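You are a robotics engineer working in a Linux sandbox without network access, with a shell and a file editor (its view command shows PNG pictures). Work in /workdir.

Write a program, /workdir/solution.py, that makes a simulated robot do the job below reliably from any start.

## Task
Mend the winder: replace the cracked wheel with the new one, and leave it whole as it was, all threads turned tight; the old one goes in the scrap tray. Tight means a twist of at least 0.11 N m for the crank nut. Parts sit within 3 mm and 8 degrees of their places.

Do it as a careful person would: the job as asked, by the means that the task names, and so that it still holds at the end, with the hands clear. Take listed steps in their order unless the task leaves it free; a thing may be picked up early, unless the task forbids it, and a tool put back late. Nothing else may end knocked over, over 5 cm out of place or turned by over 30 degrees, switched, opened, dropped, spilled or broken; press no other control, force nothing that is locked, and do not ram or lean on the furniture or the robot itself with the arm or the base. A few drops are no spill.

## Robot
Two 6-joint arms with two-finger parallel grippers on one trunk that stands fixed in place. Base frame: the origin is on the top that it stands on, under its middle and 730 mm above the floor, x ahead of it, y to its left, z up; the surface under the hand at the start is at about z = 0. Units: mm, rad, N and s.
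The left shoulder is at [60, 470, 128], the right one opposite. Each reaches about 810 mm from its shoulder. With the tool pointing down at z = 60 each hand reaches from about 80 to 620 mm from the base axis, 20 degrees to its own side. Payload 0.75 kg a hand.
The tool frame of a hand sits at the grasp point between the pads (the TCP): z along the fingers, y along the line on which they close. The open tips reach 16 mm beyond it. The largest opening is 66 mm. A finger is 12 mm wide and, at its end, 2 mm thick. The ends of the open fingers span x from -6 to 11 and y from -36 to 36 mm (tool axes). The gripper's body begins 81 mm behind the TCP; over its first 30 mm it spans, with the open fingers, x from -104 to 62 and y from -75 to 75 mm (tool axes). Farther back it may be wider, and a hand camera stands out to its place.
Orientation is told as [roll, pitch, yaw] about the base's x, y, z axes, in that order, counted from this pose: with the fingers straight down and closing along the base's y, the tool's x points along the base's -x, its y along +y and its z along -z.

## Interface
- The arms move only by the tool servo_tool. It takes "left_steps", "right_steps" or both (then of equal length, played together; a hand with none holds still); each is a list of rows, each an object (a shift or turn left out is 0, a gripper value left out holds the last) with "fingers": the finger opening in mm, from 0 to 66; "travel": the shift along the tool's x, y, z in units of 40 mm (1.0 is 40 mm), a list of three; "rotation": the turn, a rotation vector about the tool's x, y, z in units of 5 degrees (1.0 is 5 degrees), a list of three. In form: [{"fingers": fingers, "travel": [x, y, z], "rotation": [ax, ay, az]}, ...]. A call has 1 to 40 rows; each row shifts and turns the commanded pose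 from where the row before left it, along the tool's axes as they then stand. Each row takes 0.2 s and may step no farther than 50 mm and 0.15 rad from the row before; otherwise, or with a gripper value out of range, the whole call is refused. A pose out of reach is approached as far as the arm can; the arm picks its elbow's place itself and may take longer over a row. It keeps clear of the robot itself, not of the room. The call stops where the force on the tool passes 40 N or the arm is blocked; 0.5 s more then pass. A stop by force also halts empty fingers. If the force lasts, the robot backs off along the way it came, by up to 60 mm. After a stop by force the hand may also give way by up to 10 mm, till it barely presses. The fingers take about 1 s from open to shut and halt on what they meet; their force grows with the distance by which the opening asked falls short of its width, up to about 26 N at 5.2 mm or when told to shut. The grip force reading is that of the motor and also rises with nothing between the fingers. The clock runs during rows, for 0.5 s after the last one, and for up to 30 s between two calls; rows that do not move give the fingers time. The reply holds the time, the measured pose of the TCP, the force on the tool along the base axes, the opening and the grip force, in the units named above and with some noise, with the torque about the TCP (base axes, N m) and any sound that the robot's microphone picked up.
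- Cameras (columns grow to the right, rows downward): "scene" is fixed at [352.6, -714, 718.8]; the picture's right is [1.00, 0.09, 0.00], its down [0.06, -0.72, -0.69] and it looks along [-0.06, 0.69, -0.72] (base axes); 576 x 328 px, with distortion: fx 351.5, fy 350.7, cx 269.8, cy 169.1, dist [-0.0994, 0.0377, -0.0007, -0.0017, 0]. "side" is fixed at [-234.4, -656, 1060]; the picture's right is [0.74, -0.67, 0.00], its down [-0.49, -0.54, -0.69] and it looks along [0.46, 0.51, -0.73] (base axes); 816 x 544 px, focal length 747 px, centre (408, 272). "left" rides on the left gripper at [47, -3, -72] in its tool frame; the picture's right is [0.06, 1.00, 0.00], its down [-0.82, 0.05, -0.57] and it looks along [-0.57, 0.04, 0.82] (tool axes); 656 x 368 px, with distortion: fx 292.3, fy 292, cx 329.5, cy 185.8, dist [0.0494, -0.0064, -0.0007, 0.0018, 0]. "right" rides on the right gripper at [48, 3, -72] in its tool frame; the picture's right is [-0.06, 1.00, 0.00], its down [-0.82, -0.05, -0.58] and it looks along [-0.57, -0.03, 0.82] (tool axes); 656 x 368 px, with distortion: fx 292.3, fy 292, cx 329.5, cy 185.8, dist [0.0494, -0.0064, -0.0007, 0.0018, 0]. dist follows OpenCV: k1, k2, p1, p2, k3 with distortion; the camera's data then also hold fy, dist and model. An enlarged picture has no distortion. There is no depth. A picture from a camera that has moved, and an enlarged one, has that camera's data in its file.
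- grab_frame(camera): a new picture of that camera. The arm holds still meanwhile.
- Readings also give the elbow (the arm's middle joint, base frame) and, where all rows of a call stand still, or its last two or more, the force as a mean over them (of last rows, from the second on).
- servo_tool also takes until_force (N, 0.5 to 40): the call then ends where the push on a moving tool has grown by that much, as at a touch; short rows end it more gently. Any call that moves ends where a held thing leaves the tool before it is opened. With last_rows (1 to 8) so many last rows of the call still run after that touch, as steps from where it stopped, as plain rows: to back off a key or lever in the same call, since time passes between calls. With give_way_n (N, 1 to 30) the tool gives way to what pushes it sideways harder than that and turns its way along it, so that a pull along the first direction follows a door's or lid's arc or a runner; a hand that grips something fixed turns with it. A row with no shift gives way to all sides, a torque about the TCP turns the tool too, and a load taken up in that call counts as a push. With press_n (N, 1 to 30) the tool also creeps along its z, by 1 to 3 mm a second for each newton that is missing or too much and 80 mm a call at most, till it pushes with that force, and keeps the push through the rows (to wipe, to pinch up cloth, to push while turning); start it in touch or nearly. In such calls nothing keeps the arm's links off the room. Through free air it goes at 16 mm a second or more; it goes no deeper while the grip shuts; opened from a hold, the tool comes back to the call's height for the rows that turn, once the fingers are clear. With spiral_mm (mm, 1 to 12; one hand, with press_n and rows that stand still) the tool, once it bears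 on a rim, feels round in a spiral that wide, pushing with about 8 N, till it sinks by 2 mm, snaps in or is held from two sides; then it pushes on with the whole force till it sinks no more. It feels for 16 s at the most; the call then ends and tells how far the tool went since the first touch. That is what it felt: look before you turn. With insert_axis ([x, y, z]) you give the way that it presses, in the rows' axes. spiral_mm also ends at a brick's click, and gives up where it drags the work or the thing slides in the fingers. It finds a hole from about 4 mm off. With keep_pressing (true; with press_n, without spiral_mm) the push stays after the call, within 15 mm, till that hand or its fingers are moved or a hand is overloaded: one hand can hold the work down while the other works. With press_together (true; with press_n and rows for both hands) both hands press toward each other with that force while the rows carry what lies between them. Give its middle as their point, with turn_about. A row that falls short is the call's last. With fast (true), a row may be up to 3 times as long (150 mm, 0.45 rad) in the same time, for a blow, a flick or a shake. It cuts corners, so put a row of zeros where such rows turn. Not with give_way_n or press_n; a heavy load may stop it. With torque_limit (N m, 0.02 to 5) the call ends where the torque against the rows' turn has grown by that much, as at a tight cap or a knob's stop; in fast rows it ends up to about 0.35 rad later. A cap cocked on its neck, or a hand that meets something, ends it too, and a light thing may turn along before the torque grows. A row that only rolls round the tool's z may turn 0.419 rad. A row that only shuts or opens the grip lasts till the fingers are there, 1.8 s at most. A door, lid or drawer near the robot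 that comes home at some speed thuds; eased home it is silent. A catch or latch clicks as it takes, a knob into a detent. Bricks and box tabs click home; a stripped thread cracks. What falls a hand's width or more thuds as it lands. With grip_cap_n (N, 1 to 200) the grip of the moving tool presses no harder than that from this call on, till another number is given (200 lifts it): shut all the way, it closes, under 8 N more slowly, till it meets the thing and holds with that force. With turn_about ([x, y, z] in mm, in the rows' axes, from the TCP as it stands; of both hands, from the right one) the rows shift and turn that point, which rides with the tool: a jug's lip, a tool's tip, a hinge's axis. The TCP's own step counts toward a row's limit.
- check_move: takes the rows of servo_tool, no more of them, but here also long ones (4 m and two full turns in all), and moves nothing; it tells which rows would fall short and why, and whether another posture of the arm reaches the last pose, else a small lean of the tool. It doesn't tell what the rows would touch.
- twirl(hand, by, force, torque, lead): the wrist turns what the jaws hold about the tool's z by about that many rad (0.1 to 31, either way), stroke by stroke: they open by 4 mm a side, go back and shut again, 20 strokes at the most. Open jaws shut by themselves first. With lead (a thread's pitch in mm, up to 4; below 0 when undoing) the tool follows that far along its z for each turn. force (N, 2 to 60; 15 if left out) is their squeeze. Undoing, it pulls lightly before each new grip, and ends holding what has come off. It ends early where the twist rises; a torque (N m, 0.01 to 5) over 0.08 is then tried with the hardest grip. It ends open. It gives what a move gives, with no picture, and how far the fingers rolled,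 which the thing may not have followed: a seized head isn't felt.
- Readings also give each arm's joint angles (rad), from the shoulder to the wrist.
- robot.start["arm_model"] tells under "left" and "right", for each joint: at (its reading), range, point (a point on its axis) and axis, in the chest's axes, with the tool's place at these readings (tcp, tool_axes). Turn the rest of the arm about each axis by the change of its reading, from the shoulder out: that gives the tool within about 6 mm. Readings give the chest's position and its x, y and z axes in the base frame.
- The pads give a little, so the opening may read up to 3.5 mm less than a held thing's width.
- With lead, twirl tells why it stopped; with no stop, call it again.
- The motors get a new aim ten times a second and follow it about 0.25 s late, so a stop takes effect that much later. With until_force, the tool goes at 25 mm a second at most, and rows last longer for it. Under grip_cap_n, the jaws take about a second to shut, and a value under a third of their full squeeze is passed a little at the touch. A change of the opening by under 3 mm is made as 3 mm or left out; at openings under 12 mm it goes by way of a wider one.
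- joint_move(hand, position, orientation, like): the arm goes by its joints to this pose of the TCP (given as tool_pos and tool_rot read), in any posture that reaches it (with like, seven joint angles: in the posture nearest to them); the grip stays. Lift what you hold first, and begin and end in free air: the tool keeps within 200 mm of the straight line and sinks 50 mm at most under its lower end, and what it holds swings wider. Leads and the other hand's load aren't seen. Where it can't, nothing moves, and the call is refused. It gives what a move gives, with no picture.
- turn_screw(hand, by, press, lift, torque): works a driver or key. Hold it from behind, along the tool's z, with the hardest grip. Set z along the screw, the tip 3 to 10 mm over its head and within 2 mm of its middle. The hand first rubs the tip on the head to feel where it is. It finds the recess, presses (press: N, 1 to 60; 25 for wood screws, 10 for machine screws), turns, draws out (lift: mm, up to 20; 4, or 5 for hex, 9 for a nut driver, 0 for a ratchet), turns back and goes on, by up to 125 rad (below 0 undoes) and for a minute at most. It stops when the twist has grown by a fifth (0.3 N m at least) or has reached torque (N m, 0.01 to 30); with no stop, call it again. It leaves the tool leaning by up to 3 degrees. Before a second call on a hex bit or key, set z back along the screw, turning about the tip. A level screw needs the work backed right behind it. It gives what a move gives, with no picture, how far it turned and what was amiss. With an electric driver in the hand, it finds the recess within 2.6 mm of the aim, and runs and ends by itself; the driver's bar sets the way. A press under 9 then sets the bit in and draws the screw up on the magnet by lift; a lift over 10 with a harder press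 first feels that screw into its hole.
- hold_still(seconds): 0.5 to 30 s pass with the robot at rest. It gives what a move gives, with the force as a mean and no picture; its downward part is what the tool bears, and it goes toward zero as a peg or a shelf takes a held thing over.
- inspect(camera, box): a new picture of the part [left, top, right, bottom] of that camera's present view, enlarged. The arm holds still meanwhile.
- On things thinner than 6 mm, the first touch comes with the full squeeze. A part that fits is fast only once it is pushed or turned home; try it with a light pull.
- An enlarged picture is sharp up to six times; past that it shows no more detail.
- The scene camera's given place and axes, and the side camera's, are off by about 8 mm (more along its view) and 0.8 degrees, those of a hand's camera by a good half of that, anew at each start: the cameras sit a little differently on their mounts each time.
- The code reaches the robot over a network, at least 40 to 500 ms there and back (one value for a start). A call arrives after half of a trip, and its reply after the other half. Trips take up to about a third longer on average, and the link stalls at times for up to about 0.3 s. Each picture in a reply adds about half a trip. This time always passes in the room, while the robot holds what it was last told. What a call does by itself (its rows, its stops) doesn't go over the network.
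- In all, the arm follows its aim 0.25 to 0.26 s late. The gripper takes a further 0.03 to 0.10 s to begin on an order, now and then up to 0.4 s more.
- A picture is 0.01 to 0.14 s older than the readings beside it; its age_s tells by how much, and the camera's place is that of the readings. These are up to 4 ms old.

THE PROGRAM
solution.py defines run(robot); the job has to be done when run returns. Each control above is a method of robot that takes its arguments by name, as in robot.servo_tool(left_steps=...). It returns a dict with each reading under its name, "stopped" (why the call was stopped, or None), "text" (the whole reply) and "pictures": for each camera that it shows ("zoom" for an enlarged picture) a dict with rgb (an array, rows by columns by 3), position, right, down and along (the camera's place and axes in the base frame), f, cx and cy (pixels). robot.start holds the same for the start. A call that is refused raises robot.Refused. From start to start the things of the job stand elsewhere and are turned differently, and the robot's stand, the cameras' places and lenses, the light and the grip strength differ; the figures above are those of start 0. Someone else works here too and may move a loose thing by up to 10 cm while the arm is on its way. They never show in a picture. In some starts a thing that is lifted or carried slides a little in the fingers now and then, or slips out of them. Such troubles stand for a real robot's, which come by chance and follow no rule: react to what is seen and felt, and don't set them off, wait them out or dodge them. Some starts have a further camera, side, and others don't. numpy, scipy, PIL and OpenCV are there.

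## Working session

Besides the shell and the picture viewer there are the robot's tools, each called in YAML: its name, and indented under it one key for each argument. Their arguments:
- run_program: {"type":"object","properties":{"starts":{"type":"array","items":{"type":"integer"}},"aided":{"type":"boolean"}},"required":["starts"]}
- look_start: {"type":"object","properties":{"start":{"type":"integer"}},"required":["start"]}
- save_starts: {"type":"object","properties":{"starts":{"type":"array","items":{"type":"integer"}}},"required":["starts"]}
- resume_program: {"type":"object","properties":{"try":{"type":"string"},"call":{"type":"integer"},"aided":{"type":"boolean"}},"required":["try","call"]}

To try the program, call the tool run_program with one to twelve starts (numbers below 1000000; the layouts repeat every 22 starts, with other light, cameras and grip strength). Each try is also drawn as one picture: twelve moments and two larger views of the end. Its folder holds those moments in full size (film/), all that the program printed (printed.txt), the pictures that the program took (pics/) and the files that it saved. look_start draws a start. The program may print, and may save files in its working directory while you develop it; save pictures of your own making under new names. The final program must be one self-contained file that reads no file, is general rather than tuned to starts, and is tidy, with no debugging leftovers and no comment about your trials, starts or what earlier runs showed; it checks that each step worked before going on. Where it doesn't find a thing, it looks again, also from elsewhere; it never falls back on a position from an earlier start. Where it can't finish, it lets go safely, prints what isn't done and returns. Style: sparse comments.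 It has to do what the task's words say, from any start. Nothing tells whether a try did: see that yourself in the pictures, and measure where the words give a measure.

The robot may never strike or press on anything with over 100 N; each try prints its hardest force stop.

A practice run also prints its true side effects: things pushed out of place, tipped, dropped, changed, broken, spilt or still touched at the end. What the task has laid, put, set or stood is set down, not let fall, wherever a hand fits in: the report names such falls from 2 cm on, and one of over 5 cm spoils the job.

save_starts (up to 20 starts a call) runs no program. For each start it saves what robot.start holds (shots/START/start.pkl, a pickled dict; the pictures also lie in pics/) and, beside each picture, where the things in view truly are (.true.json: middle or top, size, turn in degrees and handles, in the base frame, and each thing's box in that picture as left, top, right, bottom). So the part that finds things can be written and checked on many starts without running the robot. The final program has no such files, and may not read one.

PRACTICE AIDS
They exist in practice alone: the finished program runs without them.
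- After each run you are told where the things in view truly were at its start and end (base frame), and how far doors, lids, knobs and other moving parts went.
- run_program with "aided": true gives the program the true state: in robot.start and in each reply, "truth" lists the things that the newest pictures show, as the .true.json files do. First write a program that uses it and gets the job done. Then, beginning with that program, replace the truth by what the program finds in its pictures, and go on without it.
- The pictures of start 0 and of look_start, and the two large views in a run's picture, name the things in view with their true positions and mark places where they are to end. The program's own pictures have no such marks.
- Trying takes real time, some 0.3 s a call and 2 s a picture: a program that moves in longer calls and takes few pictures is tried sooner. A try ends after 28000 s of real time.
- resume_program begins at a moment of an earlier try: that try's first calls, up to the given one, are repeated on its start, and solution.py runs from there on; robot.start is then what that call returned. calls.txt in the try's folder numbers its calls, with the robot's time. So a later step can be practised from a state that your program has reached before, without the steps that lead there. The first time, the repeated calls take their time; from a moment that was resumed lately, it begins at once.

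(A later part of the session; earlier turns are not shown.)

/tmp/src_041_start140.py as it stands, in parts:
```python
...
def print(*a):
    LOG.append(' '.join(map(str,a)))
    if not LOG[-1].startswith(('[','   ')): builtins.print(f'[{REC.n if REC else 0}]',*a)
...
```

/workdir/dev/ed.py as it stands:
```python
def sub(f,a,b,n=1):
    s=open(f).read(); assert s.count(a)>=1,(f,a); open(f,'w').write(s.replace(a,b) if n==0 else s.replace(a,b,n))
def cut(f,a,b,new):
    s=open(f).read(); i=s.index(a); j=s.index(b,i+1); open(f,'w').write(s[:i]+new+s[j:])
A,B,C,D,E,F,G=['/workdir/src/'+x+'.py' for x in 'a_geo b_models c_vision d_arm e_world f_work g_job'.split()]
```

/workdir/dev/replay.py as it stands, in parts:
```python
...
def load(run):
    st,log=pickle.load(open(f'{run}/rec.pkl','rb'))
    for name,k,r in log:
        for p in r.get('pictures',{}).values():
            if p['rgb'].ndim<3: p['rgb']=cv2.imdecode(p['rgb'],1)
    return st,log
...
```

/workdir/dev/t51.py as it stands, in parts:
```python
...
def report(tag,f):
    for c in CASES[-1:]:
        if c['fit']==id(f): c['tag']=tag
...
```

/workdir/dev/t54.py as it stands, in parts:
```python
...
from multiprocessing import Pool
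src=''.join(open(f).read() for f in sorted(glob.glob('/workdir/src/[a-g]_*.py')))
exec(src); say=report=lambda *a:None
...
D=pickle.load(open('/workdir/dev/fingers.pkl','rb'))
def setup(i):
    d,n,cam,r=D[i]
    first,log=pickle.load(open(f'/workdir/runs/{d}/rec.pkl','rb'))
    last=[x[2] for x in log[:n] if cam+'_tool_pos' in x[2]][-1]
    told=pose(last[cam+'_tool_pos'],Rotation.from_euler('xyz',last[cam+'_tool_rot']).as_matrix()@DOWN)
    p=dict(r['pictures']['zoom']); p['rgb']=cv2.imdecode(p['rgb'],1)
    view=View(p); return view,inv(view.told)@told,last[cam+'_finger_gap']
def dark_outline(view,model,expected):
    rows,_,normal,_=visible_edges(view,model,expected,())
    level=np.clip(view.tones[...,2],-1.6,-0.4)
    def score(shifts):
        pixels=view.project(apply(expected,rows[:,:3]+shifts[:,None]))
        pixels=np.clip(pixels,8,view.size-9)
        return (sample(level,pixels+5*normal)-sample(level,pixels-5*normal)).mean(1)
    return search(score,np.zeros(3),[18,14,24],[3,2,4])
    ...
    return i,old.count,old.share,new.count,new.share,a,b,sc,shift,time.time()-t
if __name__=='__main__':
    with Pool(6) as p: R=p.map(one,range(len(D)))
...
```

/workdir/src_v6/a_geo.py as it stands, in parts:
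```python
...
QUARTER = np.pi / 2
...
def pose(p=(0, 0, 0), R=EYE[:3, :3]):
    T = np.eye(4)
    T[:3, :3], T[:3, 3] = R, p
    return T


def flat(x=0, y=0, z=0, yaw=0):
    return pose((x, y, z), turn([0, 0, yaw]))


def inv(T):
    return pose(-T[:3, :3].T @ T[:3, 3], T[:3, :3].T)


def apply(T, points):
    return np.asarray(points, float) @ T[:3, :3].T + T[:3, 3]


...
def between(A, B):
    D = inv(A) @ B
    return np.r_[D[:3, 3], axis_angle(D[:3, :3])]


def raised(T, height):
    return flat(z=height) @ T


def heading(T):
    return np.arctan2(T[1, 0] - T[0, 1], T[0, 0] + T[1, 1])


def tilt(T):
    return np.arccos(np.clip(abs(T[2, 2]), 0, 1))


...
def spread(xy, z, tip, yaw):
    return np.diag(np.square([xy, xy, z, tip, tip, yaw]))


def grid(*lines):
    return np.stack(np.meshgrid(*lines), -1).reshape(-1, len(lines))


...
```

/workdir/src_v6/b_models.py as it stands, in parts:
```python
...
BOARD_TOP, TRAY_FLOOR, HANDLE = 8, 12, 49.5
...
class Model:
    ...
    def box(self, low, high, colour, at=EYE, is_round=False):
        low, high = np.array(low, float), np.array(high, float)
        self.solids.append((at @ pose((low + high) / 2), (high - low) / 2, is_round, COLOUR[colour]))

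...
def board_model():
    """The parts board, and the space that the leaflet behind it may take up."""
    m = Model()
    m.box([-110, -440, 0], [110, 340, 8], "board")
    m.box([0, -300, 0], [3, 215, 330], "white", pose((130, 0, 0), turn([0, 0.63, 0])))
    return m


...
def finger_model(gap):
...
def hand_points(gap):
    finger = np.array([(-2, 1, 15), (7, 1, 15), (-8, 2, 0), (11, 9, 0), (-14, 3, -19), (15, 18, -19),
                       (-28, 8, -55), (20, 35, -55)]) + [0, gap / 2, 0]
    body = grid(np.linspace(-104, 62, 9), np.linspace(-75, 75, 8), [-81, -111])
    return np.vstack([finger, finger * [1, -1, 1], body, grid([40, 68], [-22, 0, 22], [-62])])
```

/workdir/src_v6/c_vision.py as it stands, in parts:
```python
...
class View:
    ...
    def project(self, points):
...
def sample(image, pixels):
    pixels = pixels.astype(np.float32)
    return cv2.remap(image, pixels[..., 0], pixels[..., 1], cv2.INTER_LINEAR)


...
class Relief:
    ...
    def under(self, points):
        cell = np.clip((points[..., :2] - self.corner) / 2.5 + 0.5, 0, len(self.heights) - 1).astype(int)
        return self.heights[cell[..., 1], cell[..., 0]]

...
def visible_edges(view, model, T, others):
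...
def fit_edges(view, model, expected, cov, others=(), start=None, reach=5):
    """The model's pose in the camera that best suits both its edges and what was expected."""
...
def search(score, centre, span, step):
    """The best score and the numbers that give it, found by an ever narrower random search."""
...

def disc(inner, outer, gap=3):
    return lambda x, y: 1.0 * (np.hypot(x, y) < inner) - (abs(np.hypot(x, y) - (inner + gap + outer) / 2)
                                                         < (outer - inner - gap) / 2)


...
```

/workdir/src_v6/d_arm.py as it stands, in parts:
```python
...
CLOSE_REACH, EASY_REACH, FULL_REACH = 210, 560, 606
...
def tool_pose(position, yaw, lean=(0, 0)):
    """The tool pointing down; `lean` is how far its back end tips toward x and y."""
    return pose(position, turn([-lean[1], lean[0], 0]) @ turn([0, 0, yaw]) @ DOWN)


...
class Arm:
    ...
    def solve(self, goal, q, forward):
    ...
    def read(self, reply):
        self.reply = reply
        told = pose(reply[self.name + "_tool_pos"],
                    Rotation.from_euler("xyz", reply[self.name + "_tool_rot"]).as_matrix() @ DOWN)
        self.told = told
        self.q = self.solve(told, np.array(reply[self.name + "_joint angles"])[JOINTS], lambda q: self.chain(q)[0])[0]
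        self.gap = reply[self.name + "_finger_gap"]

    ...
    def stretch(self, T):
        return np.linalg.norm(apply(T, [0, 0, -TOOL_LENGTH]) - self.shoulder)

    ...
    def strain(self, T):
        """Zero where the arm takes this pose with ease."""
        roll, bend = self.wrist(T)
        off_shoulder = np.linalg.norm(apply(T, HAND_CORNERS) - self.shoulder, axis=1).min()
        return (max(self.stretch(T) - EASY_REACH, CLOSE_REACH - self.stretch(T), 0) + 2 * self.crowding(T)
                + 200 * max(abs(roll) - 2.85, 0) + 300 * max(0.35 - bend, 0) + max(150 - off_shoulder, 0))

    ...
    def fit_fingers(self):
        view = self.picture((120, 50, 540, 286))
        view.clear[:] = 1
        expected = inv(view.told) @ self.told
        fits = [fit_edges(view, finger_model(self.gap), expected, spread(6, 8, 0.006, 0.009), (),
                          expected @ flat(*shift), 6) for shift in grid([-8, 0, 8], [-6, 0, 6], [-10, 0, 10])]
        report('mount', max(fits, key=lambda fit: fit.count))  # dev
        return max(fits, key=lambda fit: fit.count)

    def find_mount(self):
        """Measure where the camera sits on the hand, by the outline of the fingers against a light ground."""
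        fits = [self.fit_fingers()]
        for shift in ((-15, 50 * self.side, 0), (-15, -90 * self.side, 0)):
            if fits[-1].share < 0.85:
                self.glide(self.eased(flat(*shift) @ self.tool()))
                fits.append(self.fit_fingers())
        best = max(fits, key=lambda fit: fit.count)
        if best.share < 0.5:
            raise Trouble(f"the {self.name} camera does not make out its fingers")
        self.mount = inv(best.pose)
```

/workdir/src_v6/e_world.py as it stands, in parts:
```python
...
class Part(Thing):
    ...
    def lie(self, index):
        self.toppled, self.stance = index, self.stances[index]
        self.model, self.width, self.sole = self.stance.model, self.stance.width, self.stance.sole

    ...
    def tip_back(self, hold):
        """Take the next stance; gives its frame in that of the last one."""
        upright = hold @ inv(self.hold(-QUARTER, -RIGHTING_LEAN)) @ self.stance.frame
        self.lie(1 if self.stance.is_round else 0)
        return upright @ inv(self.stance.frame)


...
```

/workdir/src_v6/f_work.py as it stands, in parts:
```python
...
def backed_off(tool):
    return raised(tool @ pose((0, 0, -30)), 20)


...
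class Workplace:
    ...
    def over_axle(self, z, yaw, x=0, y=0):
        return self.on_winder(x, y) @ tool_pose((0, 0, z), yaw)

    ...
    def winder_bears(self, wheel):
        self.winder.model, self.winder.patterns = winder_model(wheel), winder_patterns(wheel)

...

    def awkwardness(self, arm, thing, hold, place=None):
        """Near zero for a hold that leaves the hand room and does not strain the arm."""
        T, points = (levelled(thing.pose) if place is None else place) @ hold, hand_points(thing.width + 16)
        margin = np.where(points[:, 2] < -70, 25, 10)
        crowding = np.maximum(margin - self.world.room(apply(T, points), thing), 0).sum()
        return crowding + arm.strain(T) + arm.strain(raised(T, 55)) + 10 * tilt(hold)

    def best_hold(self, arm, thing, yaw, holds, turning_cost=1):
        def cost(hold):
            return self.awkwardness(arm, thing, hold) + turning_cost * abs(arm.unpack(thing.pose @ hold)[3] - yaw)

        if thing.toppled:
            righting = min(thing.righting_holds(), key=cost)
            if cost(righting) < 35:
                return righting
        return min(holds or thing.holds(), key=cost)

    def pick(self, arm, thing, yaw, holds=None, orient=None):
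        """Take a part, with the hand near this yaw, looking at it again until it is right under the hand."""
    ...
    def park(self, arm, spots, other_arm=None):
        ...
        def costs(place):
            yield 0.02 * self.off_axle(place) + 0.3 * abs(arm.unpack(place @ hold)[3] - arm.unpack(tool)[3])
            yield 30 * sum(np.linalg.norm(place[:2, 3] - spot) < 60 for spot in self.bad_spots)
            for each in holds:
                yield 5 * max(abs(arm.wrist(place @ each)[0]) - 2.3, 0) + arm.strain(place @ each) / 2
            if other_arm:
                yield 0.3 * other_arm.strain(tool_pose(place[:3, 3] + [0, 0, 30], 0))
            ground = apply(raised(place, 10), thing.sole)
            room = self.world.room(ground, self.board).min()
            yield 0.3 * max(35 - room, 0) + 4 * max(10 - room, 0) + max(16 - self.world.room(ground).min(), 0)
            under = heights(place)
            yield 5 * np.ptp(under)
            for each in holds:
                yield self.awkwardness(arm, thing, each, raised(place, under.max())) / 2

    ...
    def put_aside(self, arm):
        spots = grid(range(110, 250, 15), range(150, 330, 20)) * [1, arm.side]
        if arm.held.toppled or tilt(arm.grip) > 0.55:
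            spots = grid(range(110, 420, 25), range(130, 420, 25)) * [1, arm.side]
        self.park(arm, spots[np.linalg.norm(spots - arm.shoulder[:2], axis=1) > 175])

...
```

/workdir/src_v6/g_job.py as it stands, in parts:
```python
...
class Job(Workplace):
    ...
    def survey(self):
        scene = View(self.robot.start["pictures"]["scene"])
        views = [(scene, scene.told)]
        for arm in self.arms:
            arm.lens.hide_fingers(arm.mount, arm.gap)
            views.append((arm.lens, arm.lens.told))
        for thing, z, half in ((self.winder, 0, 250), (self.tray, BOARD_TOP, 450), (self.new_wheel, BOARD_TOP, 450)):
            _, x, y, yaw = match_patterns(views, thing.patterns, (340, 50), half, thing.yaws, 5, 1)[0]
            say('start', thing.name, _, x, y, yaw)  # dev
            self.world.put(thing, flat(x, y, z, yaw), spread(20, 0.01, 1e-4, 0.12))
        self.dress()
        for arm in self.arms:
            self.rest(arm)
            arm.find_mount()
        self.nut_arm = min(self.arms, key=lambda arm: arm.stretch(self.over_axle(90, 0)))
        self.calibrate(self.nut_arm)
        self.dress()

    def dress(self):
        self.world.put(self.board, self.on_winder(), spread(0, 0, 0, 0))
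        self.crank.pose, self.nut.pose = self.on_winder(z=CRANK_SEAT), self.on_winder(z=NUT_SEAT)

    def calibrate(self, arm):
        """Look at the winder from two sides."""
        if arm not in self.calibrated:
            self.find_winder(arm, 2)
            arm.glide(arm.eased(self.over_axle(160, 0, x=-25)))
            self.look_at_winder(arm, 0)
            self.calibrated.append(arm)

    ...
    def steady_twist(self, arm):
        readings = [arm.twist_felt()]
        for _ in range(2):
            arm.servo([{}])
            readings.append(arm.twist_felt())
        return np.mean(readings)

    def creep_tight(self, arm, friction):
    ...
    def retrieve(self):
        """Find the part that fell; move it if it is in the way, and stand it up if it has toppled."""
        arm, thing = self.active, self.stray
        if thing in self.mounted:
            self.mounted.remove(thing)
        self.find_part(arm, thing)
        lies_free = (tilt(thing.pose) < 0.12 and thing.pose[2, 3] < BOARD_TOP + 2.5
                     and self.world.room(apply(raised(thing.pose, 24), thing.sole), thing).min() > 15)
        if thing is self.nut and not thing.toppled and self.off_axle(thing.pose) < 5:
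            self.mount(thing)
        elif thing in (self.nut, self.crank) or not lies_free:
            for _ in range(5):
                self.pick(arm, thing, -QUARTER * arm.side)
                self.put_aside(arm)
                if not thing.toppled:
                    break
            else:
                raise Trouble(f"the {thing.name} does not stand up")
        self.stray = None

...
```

```bash
cd /workdir && python3 - <<'E'
exec(open('/workdir/dev/ed.py').read())
sub(D,'''        expected = inv(view.told) @ self.told
        fits = [fit_edges(view, finger_model(self.gap), expected, spread(6, 8, 0.006, 0.009), (),
                          expected @ flat(*shift), 6) for shift in grid([-8, 0, 8], [-6, 0, 6], [-10, 0, 10])]
        report('mount', max(fits, key=lambda fit: fit.count))  # dev
        return max(fits, key=lambda fit: fit.count)
''','''        model, expected = finger_model(self.gap), inv(view.told) @ self.told
        fit = fit_edges(view, model, expected, spread(6, 8, 0.006, 0.009), (), dark_outline(view, model, expected), 2)
        report('mount', fit)  # dev
        return fit
''')
sub(D,"if best.share < 0.5:","if best.share < 0.65:")
sub(C,'''def disc(inner, outer, gap=3):''','''def dark_outline(view, model, expected):
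    """The pose, shifted from the expected one, in which the model's edges best part the dark from the light."""
    rows, _, normal, _ = visible_edges(view, model, expected, ())
    level = np.clip(view.tones[..., 2], -1.6, -0.4)

    def score(shifts):
        pixels = np.clip(view.project(apply(expected, rows[:, :3] + shifts[:, None])), 8, view.size - 9)
        return (sample(level, pixels + 5 * normal) - sample(level, pixels - 5 * normal)).mean(1)

    return expected @ flat(*search(score, np.zeros(3), [21, 15, 28], [3, 2, 4])[1])


def disc(inner, outer, gap=3):''')
E
cat > dev/t55.py <<'E'
exec(open('/workdir/dev/t54.py').read().split('def dark_outline')[0])
R=[]
for i in range(len(D)):
    view,expected,gap=setup(i); m=finger_model(gap)
    f=fit_edges(view,m,expected,spread(6,8,0.006,0.009),(),dark_outline(view,m,expected),2)
    R.append((f.share,f.count,D[i][:3],between(expected,f.pose)*[1,1,1,57,57,57]))
R.sort(key=lambda r:r[0])
for r in R[:5]: print(r)
print(np.max([abs(r[3]) for r in R],0))
E
python3 dev/t55.py; sed -n '/===== start the nut/,$p' runs/048_start235/log.txt | grep -v "guess\|roughness" | cut -c1-210 | head -64
```

```text
(0.8522727272727273, 75, ('043_start155', 3, 'left'), array([ 7.5,  0.3, -5.3,  0.1,  0.3,  0. ]))
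(0.87, 87, ('048_start204', 3, 'left'), array([-2.2,  2.5,  5.4,  0.2, -0.1, -0.1]))
(0.8865979381443299, 86, ('032_start111', 10, 'right'), array([-3.8,  1.3, -2.4, -0.3, -0.2,  0.5]))
(0.8913043478260869, 82, ('046_start182', 3, 'left'), array([ 2.6,  0.5, -2.8,  0. , -0. , -0.1]))
(0.8953488372093024, 77, ('041_start141', 6, 'right'), array([  4.9,  -0.1, -11.9,  -0.4,   0.1,   0.6]))
[12.   9.  20.3  0.5  0.5  0.8]
[236 450s] ===== start the nut on its thread
[240 463s] see nut: n 64 share 0.67 d [-0.3  0.9  2.3] [-0.2  0.1  0. ] sd [0.1 0.2 0.4] [0.4 0.3 5.8]
[240 463s]     nut [ 215.7 -152.     0.6] yaw -174.8 tip [-0. -0.] | tool [ 212.1 -150.5   65.9] yaw 95.1 tip [0.  0.5]
[241 466s] settled in 1 [-0.6  0.8  1.7] [ 4. -2.  2.]
[242 468s] settled in 1 [-0.   0.6  0.3] [ 5. -1.  1.]
[242 468s] pick [ 0.53 -0.    0.31 -0.    0.    0.  ]
   [245] servo_tool > stopped in row 6 (right hand): the held thing left the tool; the commanded pose is now the measured one stopped in row 6 (right hand): the held thing left the tool; the commanded pose is n
Could not start the nut on its thread at this go: the nut slipped out of the fingers.
[245 474s] ===== let go
[247 476s] ===== check on the winder
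[247 476s] ===== get back the part that fell
[250 480s] sighting [(0.32, 1, '[ 225.6 -205.5    0. ] yaw -79.1 tip [0. 0.]')]
[251 480s] see nut: n 50 share 0.55 d [-7.5 -0.8 -0.1] [-0.   0.  11.6] sd [0.2 0.2 1.4] [0.4 0.4 0.6]
[255 488s] sighting [(0.37, 1, '[ 225.1 -206.3    0. ] yaw -74.7 tip [0. 0.]')]
[256 488s] see nut: n 149 share 0.96 d [-0.1  0.3 -1.2] [ 0.4  0.1 12.5] sd [0.4 0.2 0.9] [0.2 0.4 0.3]
[256 488s]     nut [ 225.9 -205.8   -0.2] yaw 117.7 tip [0.1 0. ] | tool [ 213.4 -278.7  178.2] yaw 89.9 tip [-0.5 -1. ]
[259 497s] see nut: n 137 share 0.92 d [ 0.1  0.  -0.9] [0.1 0.  0.3] sd [0.1 0.1 0.3] [0.2 0.4 0.2]
[259 497s]     nut [ 225.9 -205.6   -0.6] yaw 118.0 tip [0.1 0. ] | tool [ 222.7 -207.4   73.8] yaw -152.7 tip [-0.4 -0.2]
[260 500s] settled in 1 [ 0.7 -0.2  0.9] [ 5. -4.  1.]
[261 502s] settled in 1 [ 0.6 -0.8  0.5] [-1. -2.  1.]
[261 502s] pick [-0.12 -0.91  0.48  0.   -0.    0.  ]
[265 516s] see held nut: n 103 share 0.95 d [ 0.1  0.2 -0.2] [ 0.1  0.  -0.1] sd [0.5 0.1 0.2] [0.2 2.2 0.2]
[265 516s]     grip [-0.1  4.6 24.9] yaw 90.1 tip [0.  0.1]
[266 518s] settled in 1 [0.3 0.3 0. ] [-1. -0.  0.]
[267 520s] set down [ 184.7 -305.2   -0.7] yaw 13.1 tip [-0.1 -0. ] -1.5 -0.7 8.3
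   [271] servo_tool > None right hand out of reach, approached as far as the arm can: row 33 (row 33: the arm would meet the robot's body; short by 13.0 mm and 0.0 rad)
Could not get back the part that fell at this go: the right arm was stopped: out of reach.
[271 533s] ===== let go
[274 538s] ===== check on the winder
[274 538s] ===== get back the part that fell
[277 546s] sighting [(0.31, 0, '[ 184.6 -301.4    0. ] yaw 9.9 tip [0. 0.]'), (0.38, 1, '[ 182.7 -303.6    0. ] yaw -28.0 tip [0. 0.]')]
[278 546s] see nut: n 67 share 0.45 d [ 1.3  0.8 -0.6] [ 0.   0.  -2.2] sd [0.2 0.3 1.1] [0.4 0.4 0.7]
[282 554s] sighting [(0.57, 1, '[ 183.3 -306.5    0. ] yaw -38.0 tip [0. 0.]')]
[283 554s] see nut: n 74 share 0.49 d [ 0.3 -3.5 -0.7] [-0.1  0.  -1.6] sd [0.6 0.7 1.3] [0.4 0.4 0.8]
[285 560s] sighting [(0.29, 0, '[ 185.5 -301.     0. ] yaw 29.5 tip [0. 0.]'), (0.36, 1, '[ 185.  -305.9    0. ] yaw -157.7 tip [ 0. -0.]')]
[286 560s] see nut: n 124 share 0.82 d [-0.7 -0.6 -0.5] [-0.1  0.  -8.8] sd [0.4 0.2 0.8] [0.3 0.4 0.4]
[286 560s]     nut [ 184.7 -306.1   -0.1] yaw 13.6 tip [-0.  0.] | tool [  96.4 -337.7  173.2] yaw 90.1 tip [-0.   0.5]
   [288] servo_tool > None right hand out of reach, approached as far as the arm can: row 29 (row 29: the arm would meet the robot's body; short by 4.0 mm and 0.0 rad)
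Could not get back the part that fell at this go: the right arm was stopped: out of reach.
[288 572s] ===== let go
[291 576s] ===== check on the winder
[291 576s] ===== get back the part that fell
[294 584s] sighting [(0.3, 0, '[ 184.  -302.1    0. ] yaw 35.0 tip [0. 0.]'), (0.38, 1, '[ 183.8 -304.3    0. ] yaw -31.4 tip [0. 0.]')]
[295 584s] see nut: n 63 share 0.49 d [ 0.2  1.5 -0.2] [ 0. -0.  0.] sd [0.3 0.4 1.3] [0.4 0.4 5.8]
[299 593s] sighting [(0.59, 1, '[ 184.2 -306.3    0. ] yaw -37.9 tip [0. 0.]')]
[300 593s] see nut: n 73 share 0.52 d [-0.8  2.1  0.1] [-0.   0.   1.5] sd [0.5 0.7 1.2] [0.4 0.4 0.8]
[300 593s] sighting [(0.66, 1, '[ 183.6 -306.4    0. ] yaw -36.9 tip [0. 0.]')]
[301 593s] see nut: n 76 share 0.55 d [-0.2  2.8  0.3] [ 0.   0.  -0.4] sd [0.5 0.7 1.3] [0.4 0.4 0.8]
[303 600s] sighting [(0.37, 0, '[ 185.9 -300.4    0. ] yaw 32.2 tip [0. 0.]'), (0.35, 1, '[ 185.4 -304.7    0. ] yaw -157.7 tip [ 0. -0.]'), (0.33, 2, '[ 188.1 -300.     0. ] yaw 44.1 tip [0. 0.]')]
[304 600s] see nut: n 144 share 0.95 d [-1.  -1.4 -0.3] [-0.2  0.  -9. ] sd [0.4 0.2 0.8] [0.3 0.4 0.3]
[304 600s]     nut [ 184.8 -305.3    0. ] yaw 13.4 tip [-0.  0.] | tool [  94.3 -342.2  174.2] yaw 90.0 tip [0.3 0.3]
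   [306] servo_tool > None right hand out of reach, approached as far as the arm can: row 29 (row 29: the arm would meet the robot's body; short by 8.0 mm and 0.0 rad)
Could not get back the part that fell at this go: the right arm was stopped: out of reach.
[306 612s] ===== let go
[309 616s] ===== check on the winder
[309 616s] ===== get back the part that fell
[312 625s] sighting [(0.32, 0, '[ 184.9 -300.     0. ] yaw 29.6 tip [0. 0.]'), (0.4, 1, '[ 184.2 -303.7    0. ] yaw -32.0 tip [0. 0.]')]
[313 625s] see nut: n 59 share 0.47 d [ 0.6  2.1 -0.5] [ 0.1 -0.   0. ] sd [0.3 0.3 1.2] [0.4 0.4 5.8]
[317 634s] sighting [(0.59, 1, '[ 184.2 -304.6    0. ] yaw -34.0 tip [0. 0.]')]
[318 634s] see nut: n 71 share 0.50 d [-0.1  1.9  0.2] [-0.   0.  -2.2] sd [0.5 0.7 1.2] [0.4 0.5 0.8]
[320 640s] sighting [(0.36, 0, '[ 185.8 -299.8    0. ] yaw 30.0 tip [0. 0.]'), (0.36, 1, '[ 184.4 -303.5    0. ] yaw -156.7 tip [ 0. -0.]'), (0.3, 2, '[ 187. -299.    0.] yaw 36.0 tip [0. 0.]')]
[321 640s] see nut: n 111 share 0.76 d [ 0.1 -0.5  0.1] [-0.   0.  -9.7] sd [0.4 0.2 0.8] [0.3 0.5 0.3]
[321 640s]     nut [ 184.1 -303.     0. ] yaw -166.3 tip [ 0. -0.] | tool [  94.5 -338.8  172.5] yaw 90.0 tip [0.1 0.5]
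[324 649s] see nut: n 140 share 0.95 d [ 0.6 -1.5  0.3] [ 0.1 -0.  -0.1] sd [0.1 0.1 0.3] [0.2 0.5 0.2]
```

```bash
cd /workdir && sed -n '/^\[324 /,$p' runs/048_start235/log.txt | grep -v "guess\|roughness\|sighting\|see \|=====\|settled" | cut -c1-170 | head -30; echo; sed -n '/===== start the nut/,/^\[42[0-9] /p' runs/048_start199/log.txt | grep -v "guess\|roughness\|sighting\|see \|===== let\|===== check\|settled\|^Could" | cut -c1-170 | head -64
```

```text
[324 649s]     nut [ 184.8 -304.2    0.1] yaw 13.6 tip [ 0. -0.] | tool [ 183.4 -296.7   76.5] yaw 103.8 tip [ 0.1 -0.3]
   [326] servo_tool > None right hand out of reach, approached as far as the arm can: row 33 (row 33: the arm would meet the robot's body; short by 14.0 mm and 0.0 rad)
Could not get back the part that fell at this go: the right arm was stopped: out of reach.
[338 681s]     nut [ 184.2 -305.8   -0.2] yaw 122.8 tip [-0. -0.] | tool [ 185.6 -428.4  177.2] yaw 89.9 tip [-0.6 -0.1]
[353 710s]     nut [ 183.1 -303.    -0. ] yaw -166.1 tip [0. 0.] | tool [  95.2 -342.4  174.3] yaw 90.2 tip [0.1 0.5]
[356 719s]     nut [ 184.2 -303.6   -0. ] yaw 13.8 tip [ 0. -0.] | tool [ 181.2 -298.2   74. ] yaw 104.0 tip [-0.1  0.2]
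   [358] servo_tool > None right hand out of reach, approached as far as the arm can: row 33 (row 33: the arm would meet the robot's body; short by 15.0 mm and 0.0 rad)
Could not get back the part that fell at this go: the right arm was stopped: out of reach.
[370 751s]     nut [ 183.2 -304.8   -0.2] yaw 116.4 tip [-0. -0.] | tool [ 184.6 -429.8  177.1] yaw 89.8 tip [-0.1 -0.3]
[385 789s]     nut [ 182.2 -301.7   -0.1] yaw -165.8 tip [ 0. -0.] | tool [  94.9 -338.4  173.5] yaw 90.3 tip [0.2 0.3]
[388 802s]     nut [ 183.6 -303.4   -0. ] yaw 14.0 tip [ 0. -0.] | tool [ 183.8 -305.9   75.8] yaw -76.0 tip [0.  0.1]
   [390] servo_tool > None right hand out of reach, approached as far as the arm can: row 11 (row 11: the arm would meet the robot's body; short by 4.0 mm and 0.0 rad)
Could not get back the part that fell at this go: the right arm was stopped: out of reach.
[405 836s]     nut [ 181.7 -301.5   -0. ] yaw -165.6 tip [-0.  0.] | tool [  96.2 -338.9  174.6] yaw 90.2 tip [0.1 0.5]
[408 844s]     nut [ 183.2 -302.5    0.3] yaw 14.2 tip [ 0. -0.] | tool [ 181.3 -297.9   74.7] yaw 104.3 tip [-0.1 -0.2]
   [410] servo_tool > None right hand out of reach, approached as far as the arm can: row 33 (row 33: the arm would meet the robot's body; short by 7.0 mm and 0.0 rad)
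Could not get back the part that fell at this go: the right arm was stopped: out of reach.
Not done: get back the part that fell; start the nut on its thread; tighten the nut; set the crank as it stood.
[415 866s] cpu 107

[191 349s] ===== start the nut on its thread
[195 361s]     nut [ 140.5 -189.5    0.3] yaw -166.9 tip [-0.  0.] | tool [ 138.8 -191.8   67.8] yaw 133.0 tip [-0.1  0.1]
[202 371s] pick [-0.25 -0.44 -0.03 -0.01  0.01 -0.  ]
   [205] servo_tool > stopped in row 11 (right hand): the held thing left the tool; the commanded pose is now the measured one heard: thud | stopped in row 11 (right hand
[207 380s] ===== get back the part that fell
[211 384s]     nut [183.1 -79.3  10.4] yaw 141.7 tip [0.6 1.3] | tool [ 203.2 -126.   198.5] yaw 90.2 tip [-0.2 -0.2]
[214 396s]     nut [182.9 -76.6   7.9] yaw 141.7 tip [0.2 0.1] | tool [176.  -92.1  80.8] yaw 66.7 tip [ -9.7 -23. ]
[216 400s] pick [-0.56  0.32 -0.26  0.    0.   -0.  ]
[220 420s]     grip [-0.3  0.9 20.9] yaw -75.1 tip [-6.7 24.7]
[222 424s] set down [ 410.9 -405.4   -1. ] yaw -128.7 tip [-0.1  0.2] -1.5 -1.0 1.0
   [226] servo_tool > stopped in row 7 (right hand): the arm was blocked (forearm on something outside); the commanded pose is now the measured one the right forearm lean
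   [227] servo_tool > None hardest press of base, trunk or arm so far: 44 N | stops so far: 1
   [228] joint_move > None hardest press of base, trunk or arm so far: 44 N | stops so far: 1
   [229] servo_tool > None the right forearm leant on something, up to 19 N | hardest press of base, trunk or arm so far: 44 N | stops so far: 1
[229 435s] ===== get back the part that fell
   [230] servo_tool > None the right forearm leant on something, up to 23 N | hardest press of base, trunk or arm so far: 44 N | stops so far: 1
   [231] servo_tool > None hardest press of base, trunk or arm so far: 44 N | stops so far: 1
[233 441s]     nut [ 409.4 -406.9    0.1] yaw 93.1 tip [1.1 0.9] | tool [ 349.7 -441.   178.7] yaw 90.1 tip [-0.7 -0. ]
   [234] servo_tool > None hardest press of base, trunk or arm so far: 44 N | stops so far: 1
   [235] servo_tool > None hardest press of base, trunk or arm so far: 44 N | stops so far: 1
[236 451s]     nut [ 409.9 -406.    -1.4] yaw 93.1 tip [0.8 0.1] | tool [ 436.4 -420.6   54.9] yaw 152.9 tip [ 39.9 -20.4]
   [237] servo_tool > None hardest press of base, trunk or arm so far: 44 N | stops so far: 1
   [238] servo_tool > None hardest press of base, trunk or arm so far: 44 N | stops so far: 1
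   [239] servo_tool > None hardest press of base, trunk or arm so far: 44 N | stops so far: 1
   [240] servo_tool > None hardest press of base, trunk or arm so far: 44 N | stops so far: 1
   [241] servo_tool > None hardest press of base, trunk or arm so far: 44 N | stops so far: 1
   [242] servo_tool > None hardest press of base, trunk or arm so far: 44 N | stops so far: 1
[242 460s] pick [ 0.35  0.22 -0.7   0.    0.    0.  ]
   [243] servo_tool > None hardest press of base, trunk or arm so far: 44 N | stops so far: 1
   [244] servo_tool > None hardest press of base, trunk or arm so far: 44 N | stops so far: 1
   [245] servo_tool > None hardest press of base, trunk or arm so far: 44 N | stops so far: 1
   [246] servo_tool > None hardest press of base, trunk or arm so far: 44 N | stops so far: 1
   [247] servo_tool > None hardest press of base, trunk or arm so far: 44 N | stops so far: 1
   [248] servo_tool > None hardest press of base, trunk or arm so far: 44 N | stops so far: 1
[248 484s] set down [ 285.5 -154.8  180. ] yaw 17.8 tip [-0.3 -0.2] 16.0 16.8 1.0
   [249] servo_tool > None hardest press of base, trunk or arm so far: 44 N | stops so far: 1
[249 485s] set down [ 285.5 -155.   177. ] yaw 17.8 tip [-0.3 -0.2] 12.5 13.7 0.9
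   [250] servo_tool > None hardest press of base, trunk or arm so far: 44 N | stops so far: 1
[250 486s] set down [ 285.4 -154.6  173.2] yaw 17.9 tip [-0.3 -0.2] 9.0 10.0 1.4
   [251] servo_tool > None hardest press of base, trunk or arm so far: 44 N | stops so far: 1
[251 488s] set down [ 285.7 -154.4  170. ] yaw 17.8 tip [-0.2 -0.1] 5.5 6.8 1.7
   [252] servo_tool > None hardest press of base, trunk or arm so far: 44 N | stops so far: 1
[252 489s] set down [ 286.  -154.2  166. ] yaw 17.9 tip [-0.3 -0.1] 2.0 2.7 1.8
   [253] servo_tool > None hardest press of base, trunk or arm so far: 44 N | stops so far: 1
[253 490s] set down [ 285.8 -153.7  163. ] yaw 17.7 tip [-0.2 -0.3] -1.5 -0.3 0.5
   [254] servo_tool > None heard: thud | hardest press of base, trunk or arm so far: 44 N | stops so far: 1
   [255] servo_tool > None hardest press of base, trunk or arm so far: 44 N | stops so far: 1
   [256] servo_tool > None hardest press of base, trunk or arm so far: 44 N | stops so far: 1
   [257] servo_tool > None hardest press of base, trunk or arm so far: 44 N | stops so far: 1
   [259] servo_tool > None hardest press of base, trunk or arm so far: 44 N | stops so far: 1
   [260] servo_tool > None hardest press of base, trunk or arm so far: 44 N | stops so far: 1
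[262 508s]     nut [ 280.7 -201.8   10.4] yaw 151.3 tip [0.6 2. ] | tool [ 286.  -188.3  205.5] yaw 89.9 tip [0.1 0.4]
   [263] servo_tool > None hardest press of base, trunk or arm so far: 44 N | stops so far: 1
   [264] servo_tool > None hardest press of base, trunk or arm so far: 44 N | stops so far: 1
[265 522s]     nut [ 280.5 -200.     7.6] yaw 151.3 tip [-0.4  2.8] | tool [ 271.4 -222.1   77.3] yaw -118.6 tip [-11.9 -21.7]
   [266] servo_tool > None hardest press of base, trunk or arm so far: 44 N | stops so far: 1
   [267] servo_tool > stopped in row 4 (right hand): the force on the tool passed its limit at 49 N (the readings are from after the stop); the commanded pose is now the 
   [268] servo_tool > None hardest press of base, trunk or arm so far: 44 N | stops so far: 2, the hardest at 49 N
   [269] joint_move > None hardest press of base, trunk or arm so far: 44 N | stops so far: 2, the hardest at 49 N
   [270] servo_tool > None hardest press of base, trunk or arm so far: 44 N | stops so far: 2, the hardest at 49 N
[270 532s] ===== get back the part that fell
   [271] servo_tool > None hardest press of base, trunk or arm so far: 44 N | stops so far: 2, the hardest at 49 N
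   [272] servo_tool > None hardest press of base, trunk or arm so far: 44 N | stops so far: 2, the hardest at 49 N
[274 541s]     nut [ 281.2 -202.3   10.7] yaw -34.2 tip [0.1 2. ] | tool [ 281.1 -233.9  174. ] yaw 90.5 tip [ 0.2 -0.1]
```

View /workdir/runs/048_start199/film.png

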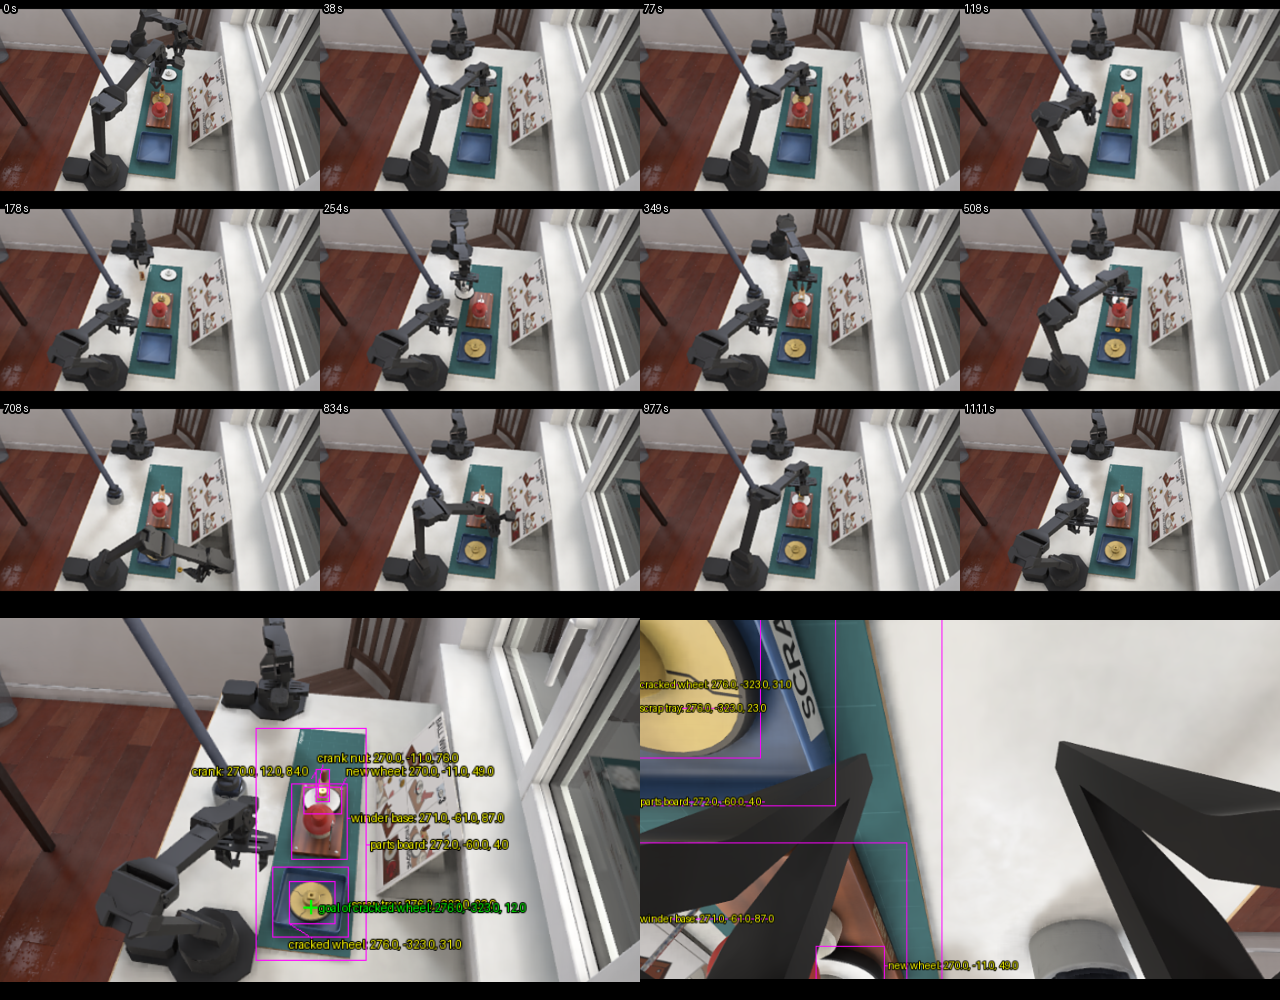

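```bash
cd /workdir && sed -n '/^\[2[7-9][0-9] /p' runs/048_start242/log.txt | grep -v "guess\|roughness\|sighting" | cut -c1-150 | head -24; grep -c "settled in [5-8]" runs/04[678]*/log.txt | awk -F: '$2>2' | tr '\n' ' '; grep -l check_move runs/*/calls.txt; python3 - <<'E'
import pickle,glob
for d in sorted(glob.glob('/workdir/runs/*')):
    try:
        if 'check_move' not in open(d+'/calls.txt').read(): continue
        first,log=pickle.load(open(d+'/rec.pkl','rb'))
        for n,k,r in log:
            if n=='check_move': print(d,{a:str(b)[:400] for a,b in r.items()}); break
    except Exception as e: pass
first,log=pickle.load(open('/workdir/runs/048_start235/rec.pkl','rb'))
print(first['arm_model']['right']['range'])
for n in (271,288,306,326,358,390,410):
    r=log[n-1][2]; print(n,r['right_tool_pos'],r['right_tool_rot'],r['right_joint angles'],r['right_elbow'])
first,log=pickle.load(open('/workdir/runs/048_start199/rec.pkl','rb'))
for n in (226,326,335,397):
    r=log[n-1][2]; print(n,r['right_tool_pos'],r['right_tool_rot'],r['right_joint angles'],r['right_elbow'])
E
```

```text
[272 464s] see winder: n 96 share 0.91 d [ 0.5 -0.5  0.2] [ 0.  -0.2 -0.3] sd [0.1 0.3 0.2] [0.2 0.2 0.2]
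[272 464s]     winder [375.3  -7.9   0. ] yaw -0.1 tip [ 0. -0.] | tool [355.9  -4.4 120.6] yaw -89.7 tip [-3.1  5. ]
[275 469s] see held nut: n 71 share 0.93 d [ 0.  -0.1  0.6] [-0.3  0.2 -0. ] sd [0.3 0.3 0.4] [0.7 0.6 0.1]
[275 469s]     grip [ 0.6  0.4 19.6] yaw -134.9 tip [ 0.  -0.7]
[284 480s] ===== let go
[287 487s] see held nut: n 66 share 0.86 d [-0.3 -0.2  0.5] [-0.1  0.1  0. ] sd [0.4 0.1 0.4] [0.6 0.8 1.7]
[287 487s]     grip [-0.6  0.1 19.1] yaw -0.0 tip [-0.1 -0.1]
[289 490s] settled in 2 [-0.8 -0.  -0.3] [ 2.  0. -3.]
[290 492s] set down [229.6 150.    0.8] yaw 56.8 tip [-0.2  0.3] -1.5 0.8 5.8
[293 497s] ===== check on the winder
[296 505s] candidates [[1.3, 375.27, -7.9, -0.0], [1.09, 375.27, -117.9, -0.0], [1.07, 375.27, -95.4, -0.0]]
[296 505s] see winder: n 250 share 0.95 d [-0.3  0.2  0.3] [-0.1  0.   0.2] sd [0.1 0.3 0.3] [0.1 0.1 0.1]
[296 505s]     winder [374.9  -7.1   0. ] yaw -0.1 tip [ 0. -0.] | tool [375.7  27.6 213.8] yaw -90.1 tip [-7.5 10.3]
[296 505s] ===== start the nut on its thread
[299 510s] see nut: n 87 share 0.91 d [ 0.   0.3 -0.3] [ 0.1 -0.1 -0. ] sd [0.1 0.1 0.3] [0.3 0.3 5.8]
[299 510s]     nut [229.5 150.   -0.1] yaw 56.8 tip [ 0. -0.] | tool [227.1 148.6  72.3] yaw -93.1 tip [-0.1  0.5]
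runs/046_start176/log.txt:4 runs/046_start177/log.txt:4 runs/046_start181/log.txt:4 runs/046_start182/log.txt:4 runs/046_start185/log.txt:3 runs/047_start188/log.txt:4 runs/047_start191/log.txt:3 runs/047_start193/log.txt:6 runs/047_start196/log.txt:4 runs/047_start198/log.txt:7 runs/048_start199/log.txt:7 runs/048_start201/log.txt:3 runs/048_start203/log.txt:10 runs/048_start204/log.txt:4 runs/048_start213/log.txt:12 runs/048_start215/log.txt:5 runs/048_start220/log.txt:4 runs/048_start242/log.txt:12 runs/014_start4/calls.txt
runs/015_start4/calls.txt
runs/016_start4/calls.txt
runs/023_start0/calls.txt
[[-3.05433, 3.05433], [-1.81514, 1.22173], [0.0, 0.0], [0.03491, 3.10669], [-3.05433, 3.05433], [-1.8326, 2.19911], [-3.05433, 3.05433]]
271 [189.6, -270.2, 72.0] [0.075, -0.885, -1.372] [1.332, 0.271, 0.0, 2.046, -0.407, 1.634, 2.817] [92.1, -337.0, 401.1]
288 [187.5, -272.6, 66.0] [0.065, -0.885, -1.365] [1.333, 0.276, 0.0, 2.061, -0.4, 1.614, 2.822] [93.1, -335.0, 400.0]
306 [188.7, -271.2, 69.2] [0.079, -0.889, -1.375] [1.335, 0.276, 0.0, 2.051, -0.407, 1.628, 2.824] [92.1, -334.9, 400.9]
326 [189.4, -269.2, 72.3] [0.079, -0.882, -1.379] [1.332, 0.271, 0.0, 2.042, -0.403, 1.635, 2.82] [92.3, -337.0, 400.8]
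358 [190.9, -267.4, 75.4] [0.087, -0.889, -1.38] [1.335, 0.271, 0.0, 2.032, -0.412, 1.648, 2.819] [92.0, -336.0, 401.0]
390 [189.7, -270.2, 64.7] [0.075, -0.878, -1.367] [1.333, 0.281, 0.0, 2.054, -0.407, 1.606, 2.824] [92.9, -333.1, 400.0]
410 [189.7, -268.7, 67.8] [0.082, -0.883, -1.375] [1.335, 0.281, 0.0, 2.044, -0.407, 1.621, 2.826] [93.0, -333.1, 400.1]
226 [436.1, -417.5, 83.4] [-0.066, -0.892, 2.789] [-0.026, 0.698, 0.0, 1.251, 0.353, 2.018, -2.772] [299.0, -476.0, 319.0]
326 [432.6, -413.3, 90.0] [-0.042, -0.901, 2.827] [0.002, 0.696, 0.0, 1.236, 0.323, 2.054, -2.786] [297.9, -470.0, 320.2]
335 [430.5, -414.4, 96.4] [0.002, -0.909, 2.799] [0.007, 0.691, 0.0, 1.229, 0.311, 2.08, -2.768] [297.1, -467.8, 321.0]
397 [431.6, -412.1, 104.5] [-0.03, -0.911, 2.8] [-0.002, 0.677, 0.0, 1.225, 0.342, 2.087, -2.752] [293.9, -470.0, 324.9]
```

```bash
cd /workdir && python3 - <<'E'
exec(open('/workdir/dev/ed.py').read())
sub(G,'''        self.nut_arm = min(self.arms, key=lambda arm: arm.stretch(self.over_axle(90, 0)))
        self.calibrate(self.nut_arm)
        self.dress()
''','''        for _ in range(2):
            self.nut_arm = min(self.arms, key=lambda arm: max(arm.stretch(self.over_axle(90, 0)), EASY_REACH))
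            self.calibrate(self.nut_arm)
            self.dress()
''')
sub(B,'''    """The parts board, and the space that the leaflet behind it may take up."""''','''    """The parts board, and the space behind it that the leaflet or the wall may take up."""''')
sub(B,'m.box([0, -300, 0], [3, 215, 330], "white"','m.box([0, -700, 0], [150, 600, 330], "white"')
sub(B,'''    return np.vstack([finger, finger * [1, -1, 1], body, grid([40, 68], [-22, 0, 22], [-62])])''',
'''    camera, wrist = grid([40, 68], [-22, 0, 22], [-62]), grid([-35, 35], [-35, 35], [-160, -230])
    return np.vstack([finger, finger * [1, -1, 1], body, camera, wrist])''')
sub(F,"arm.strain(T) + arm.strain(raised(T, 55)) + 10","arm.strain(T) + arm.strain(backed_off(T)) + 10")
sub(F,'''        if thing.toppled:
            righting =''','''        if thing.toppled and not self.mishaps_near(thing.pose):
            righting =''')
sub(F,'''    def awkwardness(self''','''    def mishaps_near(self, T):
        return sum(np.linalg.norm(T[:2, 3] - spot) < 60 for spot in self.bad_spots)

    def awkwardness(self''')
sub(F,"yield 30 * sum(np.linalg.norm(place[:2, 3] - spot) < 60 for spot in self.bad_spots)","yield 30 * self.mishaps_near(place)")
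sub(F,"yield 5 * np.ptp(under)\n","yield 5 * np.ptp(under) + 20 * max(under.max() - BOARD_TOP, 0)\n")
sub(G,'''                self.pick(arm, thing, -QUARTER * arm.side)
                self.put_aside(arm)
''','''                spot = thing.pose[:2, 3]
                try:
                    self.pick(arm, thing, -QUARTER * arm.side)
                except Trouble:
                    self.bad_spots.append(spot)
                    raise
                self.put_aside(arm)
''')
E
cat > dev/t56.py <<'E'
"""park spots for toppled parts, by layout"""
import pickle,sys,numpy as np,cv2,glob,time
src=''.join(open(f).read() for f in sorted(glob.glob('/workdir/src/[a-g]_*.py')))
exec(src); say=report=lambda *a:None
np.set_printoptions(precision=0,suppress=True,linewidth=200)
class R: start=pickle.load(open('/workdir/shots/0/start.pkl','rb'))
_ch=cheapest
def cheapest(o,c):
    b=_ch(o,c); global PARTS; PARTS=np.array(list(c(b)),float); return b
def world(x,y):
    j=Job(R); j.winder.pose=flat(x,y); j.dress(); j.tray.pose=flat(x,y-300,8); j.old_wheel.pose=flat(x,y-300,12); j.winder_bears('white'); j.nut.pose=None
    j.set_down=lambda arm,place:setattr(j,'where',place)
    return j
if __name__=='__main__':
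  for x,y,side in ((372,-10,1),(322,-10,1),(272,-10,0),(322,40,0),(372,140,0)):
    for name,stance in (('nut',2),('nut',1)):
        j=world(x,y); arm=j.arms[side]; th=getattr(j,name); th.lie(stance)
        arm.q=arm.solve(tool_pose((200,200*arm.side,100),-QUARTER*arm.side),arm.q,arm.tool)[0]
        hold=th.hold(QUARTER); out=[]
        for k in range(4):
            th.pose=None; arm.held,arm.grip=th,inv(hold)
            if tilt(hold)>0.8: arm.grip=arm.grip@th.tip_back(hold)
            j.put_aside(arm); th.pose=j.where; arm.held=None
            out.append(f'{j.where[:3,3]} {np.degrees(heading(j.where)):.0f} c{PARTS.sum():.0f} s{th.toppled}')
            if not th.toppled: break
            hold=j.best_hold(arm,th,-QUARTER*arm.side,None)
            out.append(f'lean {tilt(hold):.1f} a{j.awkwardness(arm,th,hold):.0f}')
            arm.q=arm.solve(th.pose@hold,arm.q,arm.tool)[0]
        print(x,y,arm.name,name,stance,' | '.join(out),flush=True)
E
time python3 dev/t56.py
```

```text
372 -10 right nut 2 [ 210. -280.    0.] -165 c20 s2 | lean 0.9 a20 | [ 235. -380.    0.] 30 c28 s1 | lean 0.9 a14 | [ 160. -255.    0.] 180 c14 s0
372 -10 right nut 1 [ 135. -230.    0.] -90 c13 s1 | lean 0.9 a9 | [ 160. -255.    0.] -180 c14 s0
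322 -10 right nut 2 [ 185. -305.    0.] -165 c67 s2 | lean 0.0 a0 | [ 185. -305.    0.] 90 c67 s2 | lean 0.0 a0 | [ 185. -305.    0.] -15 c67 s2 | lean 0.0 a0 | [ 185. -305.    0.] -120 c67 s2 | lean 0.0 a0
322 -10 right nut 1 [ 360. -405.    8.] 180 c37 s1 | lean 0.9 a10 | [ 110. -280.    0.] 165 c59 s0
272 -10 left nut 2 [310. 380.   0.] 180 c14 s2 | lean 0.9 a9 | [260. 230.   8.] 165 c34 s1 | lean 0.9 a12 | [310. 380.   0.] -167 c15 s0
272 -10 left nut 1 [310. 355.   0.] -0 c14 s1 | lean 0.9 a9 | [235. 380.   0.] 150 c15 s0
322 40 left nut 2 [360. 405.   0.] 180 c14 s2 | lean 0.9 a9 | [310. 205.   8.] -75 c32 s1 | lean 0.9 a12 | [310. 405.   0.] 180 c16 s0
322 40 left nut 1 [385. 405.   0.] 15 c14 s1 | lean 0.9 a9 | [310. 405.   0.] 180 c16 s0
372 140 left nut 2 [210. 280.   0.] -15 c18 s2 | lean 0.9 a20 | [285. 255.   8.] -45 c32 s1 | lean 0.9 a12 | [185. 255.   0.] -9 c11 s0
372 140 left nut 1 [135. 180.   0.] -90 c11 s1 | lean 0.9 a9 | [160. 255.   0.] -0 c12 s0
real	2m39.289s
user	2m39.150s
sys	0m0.087s
```

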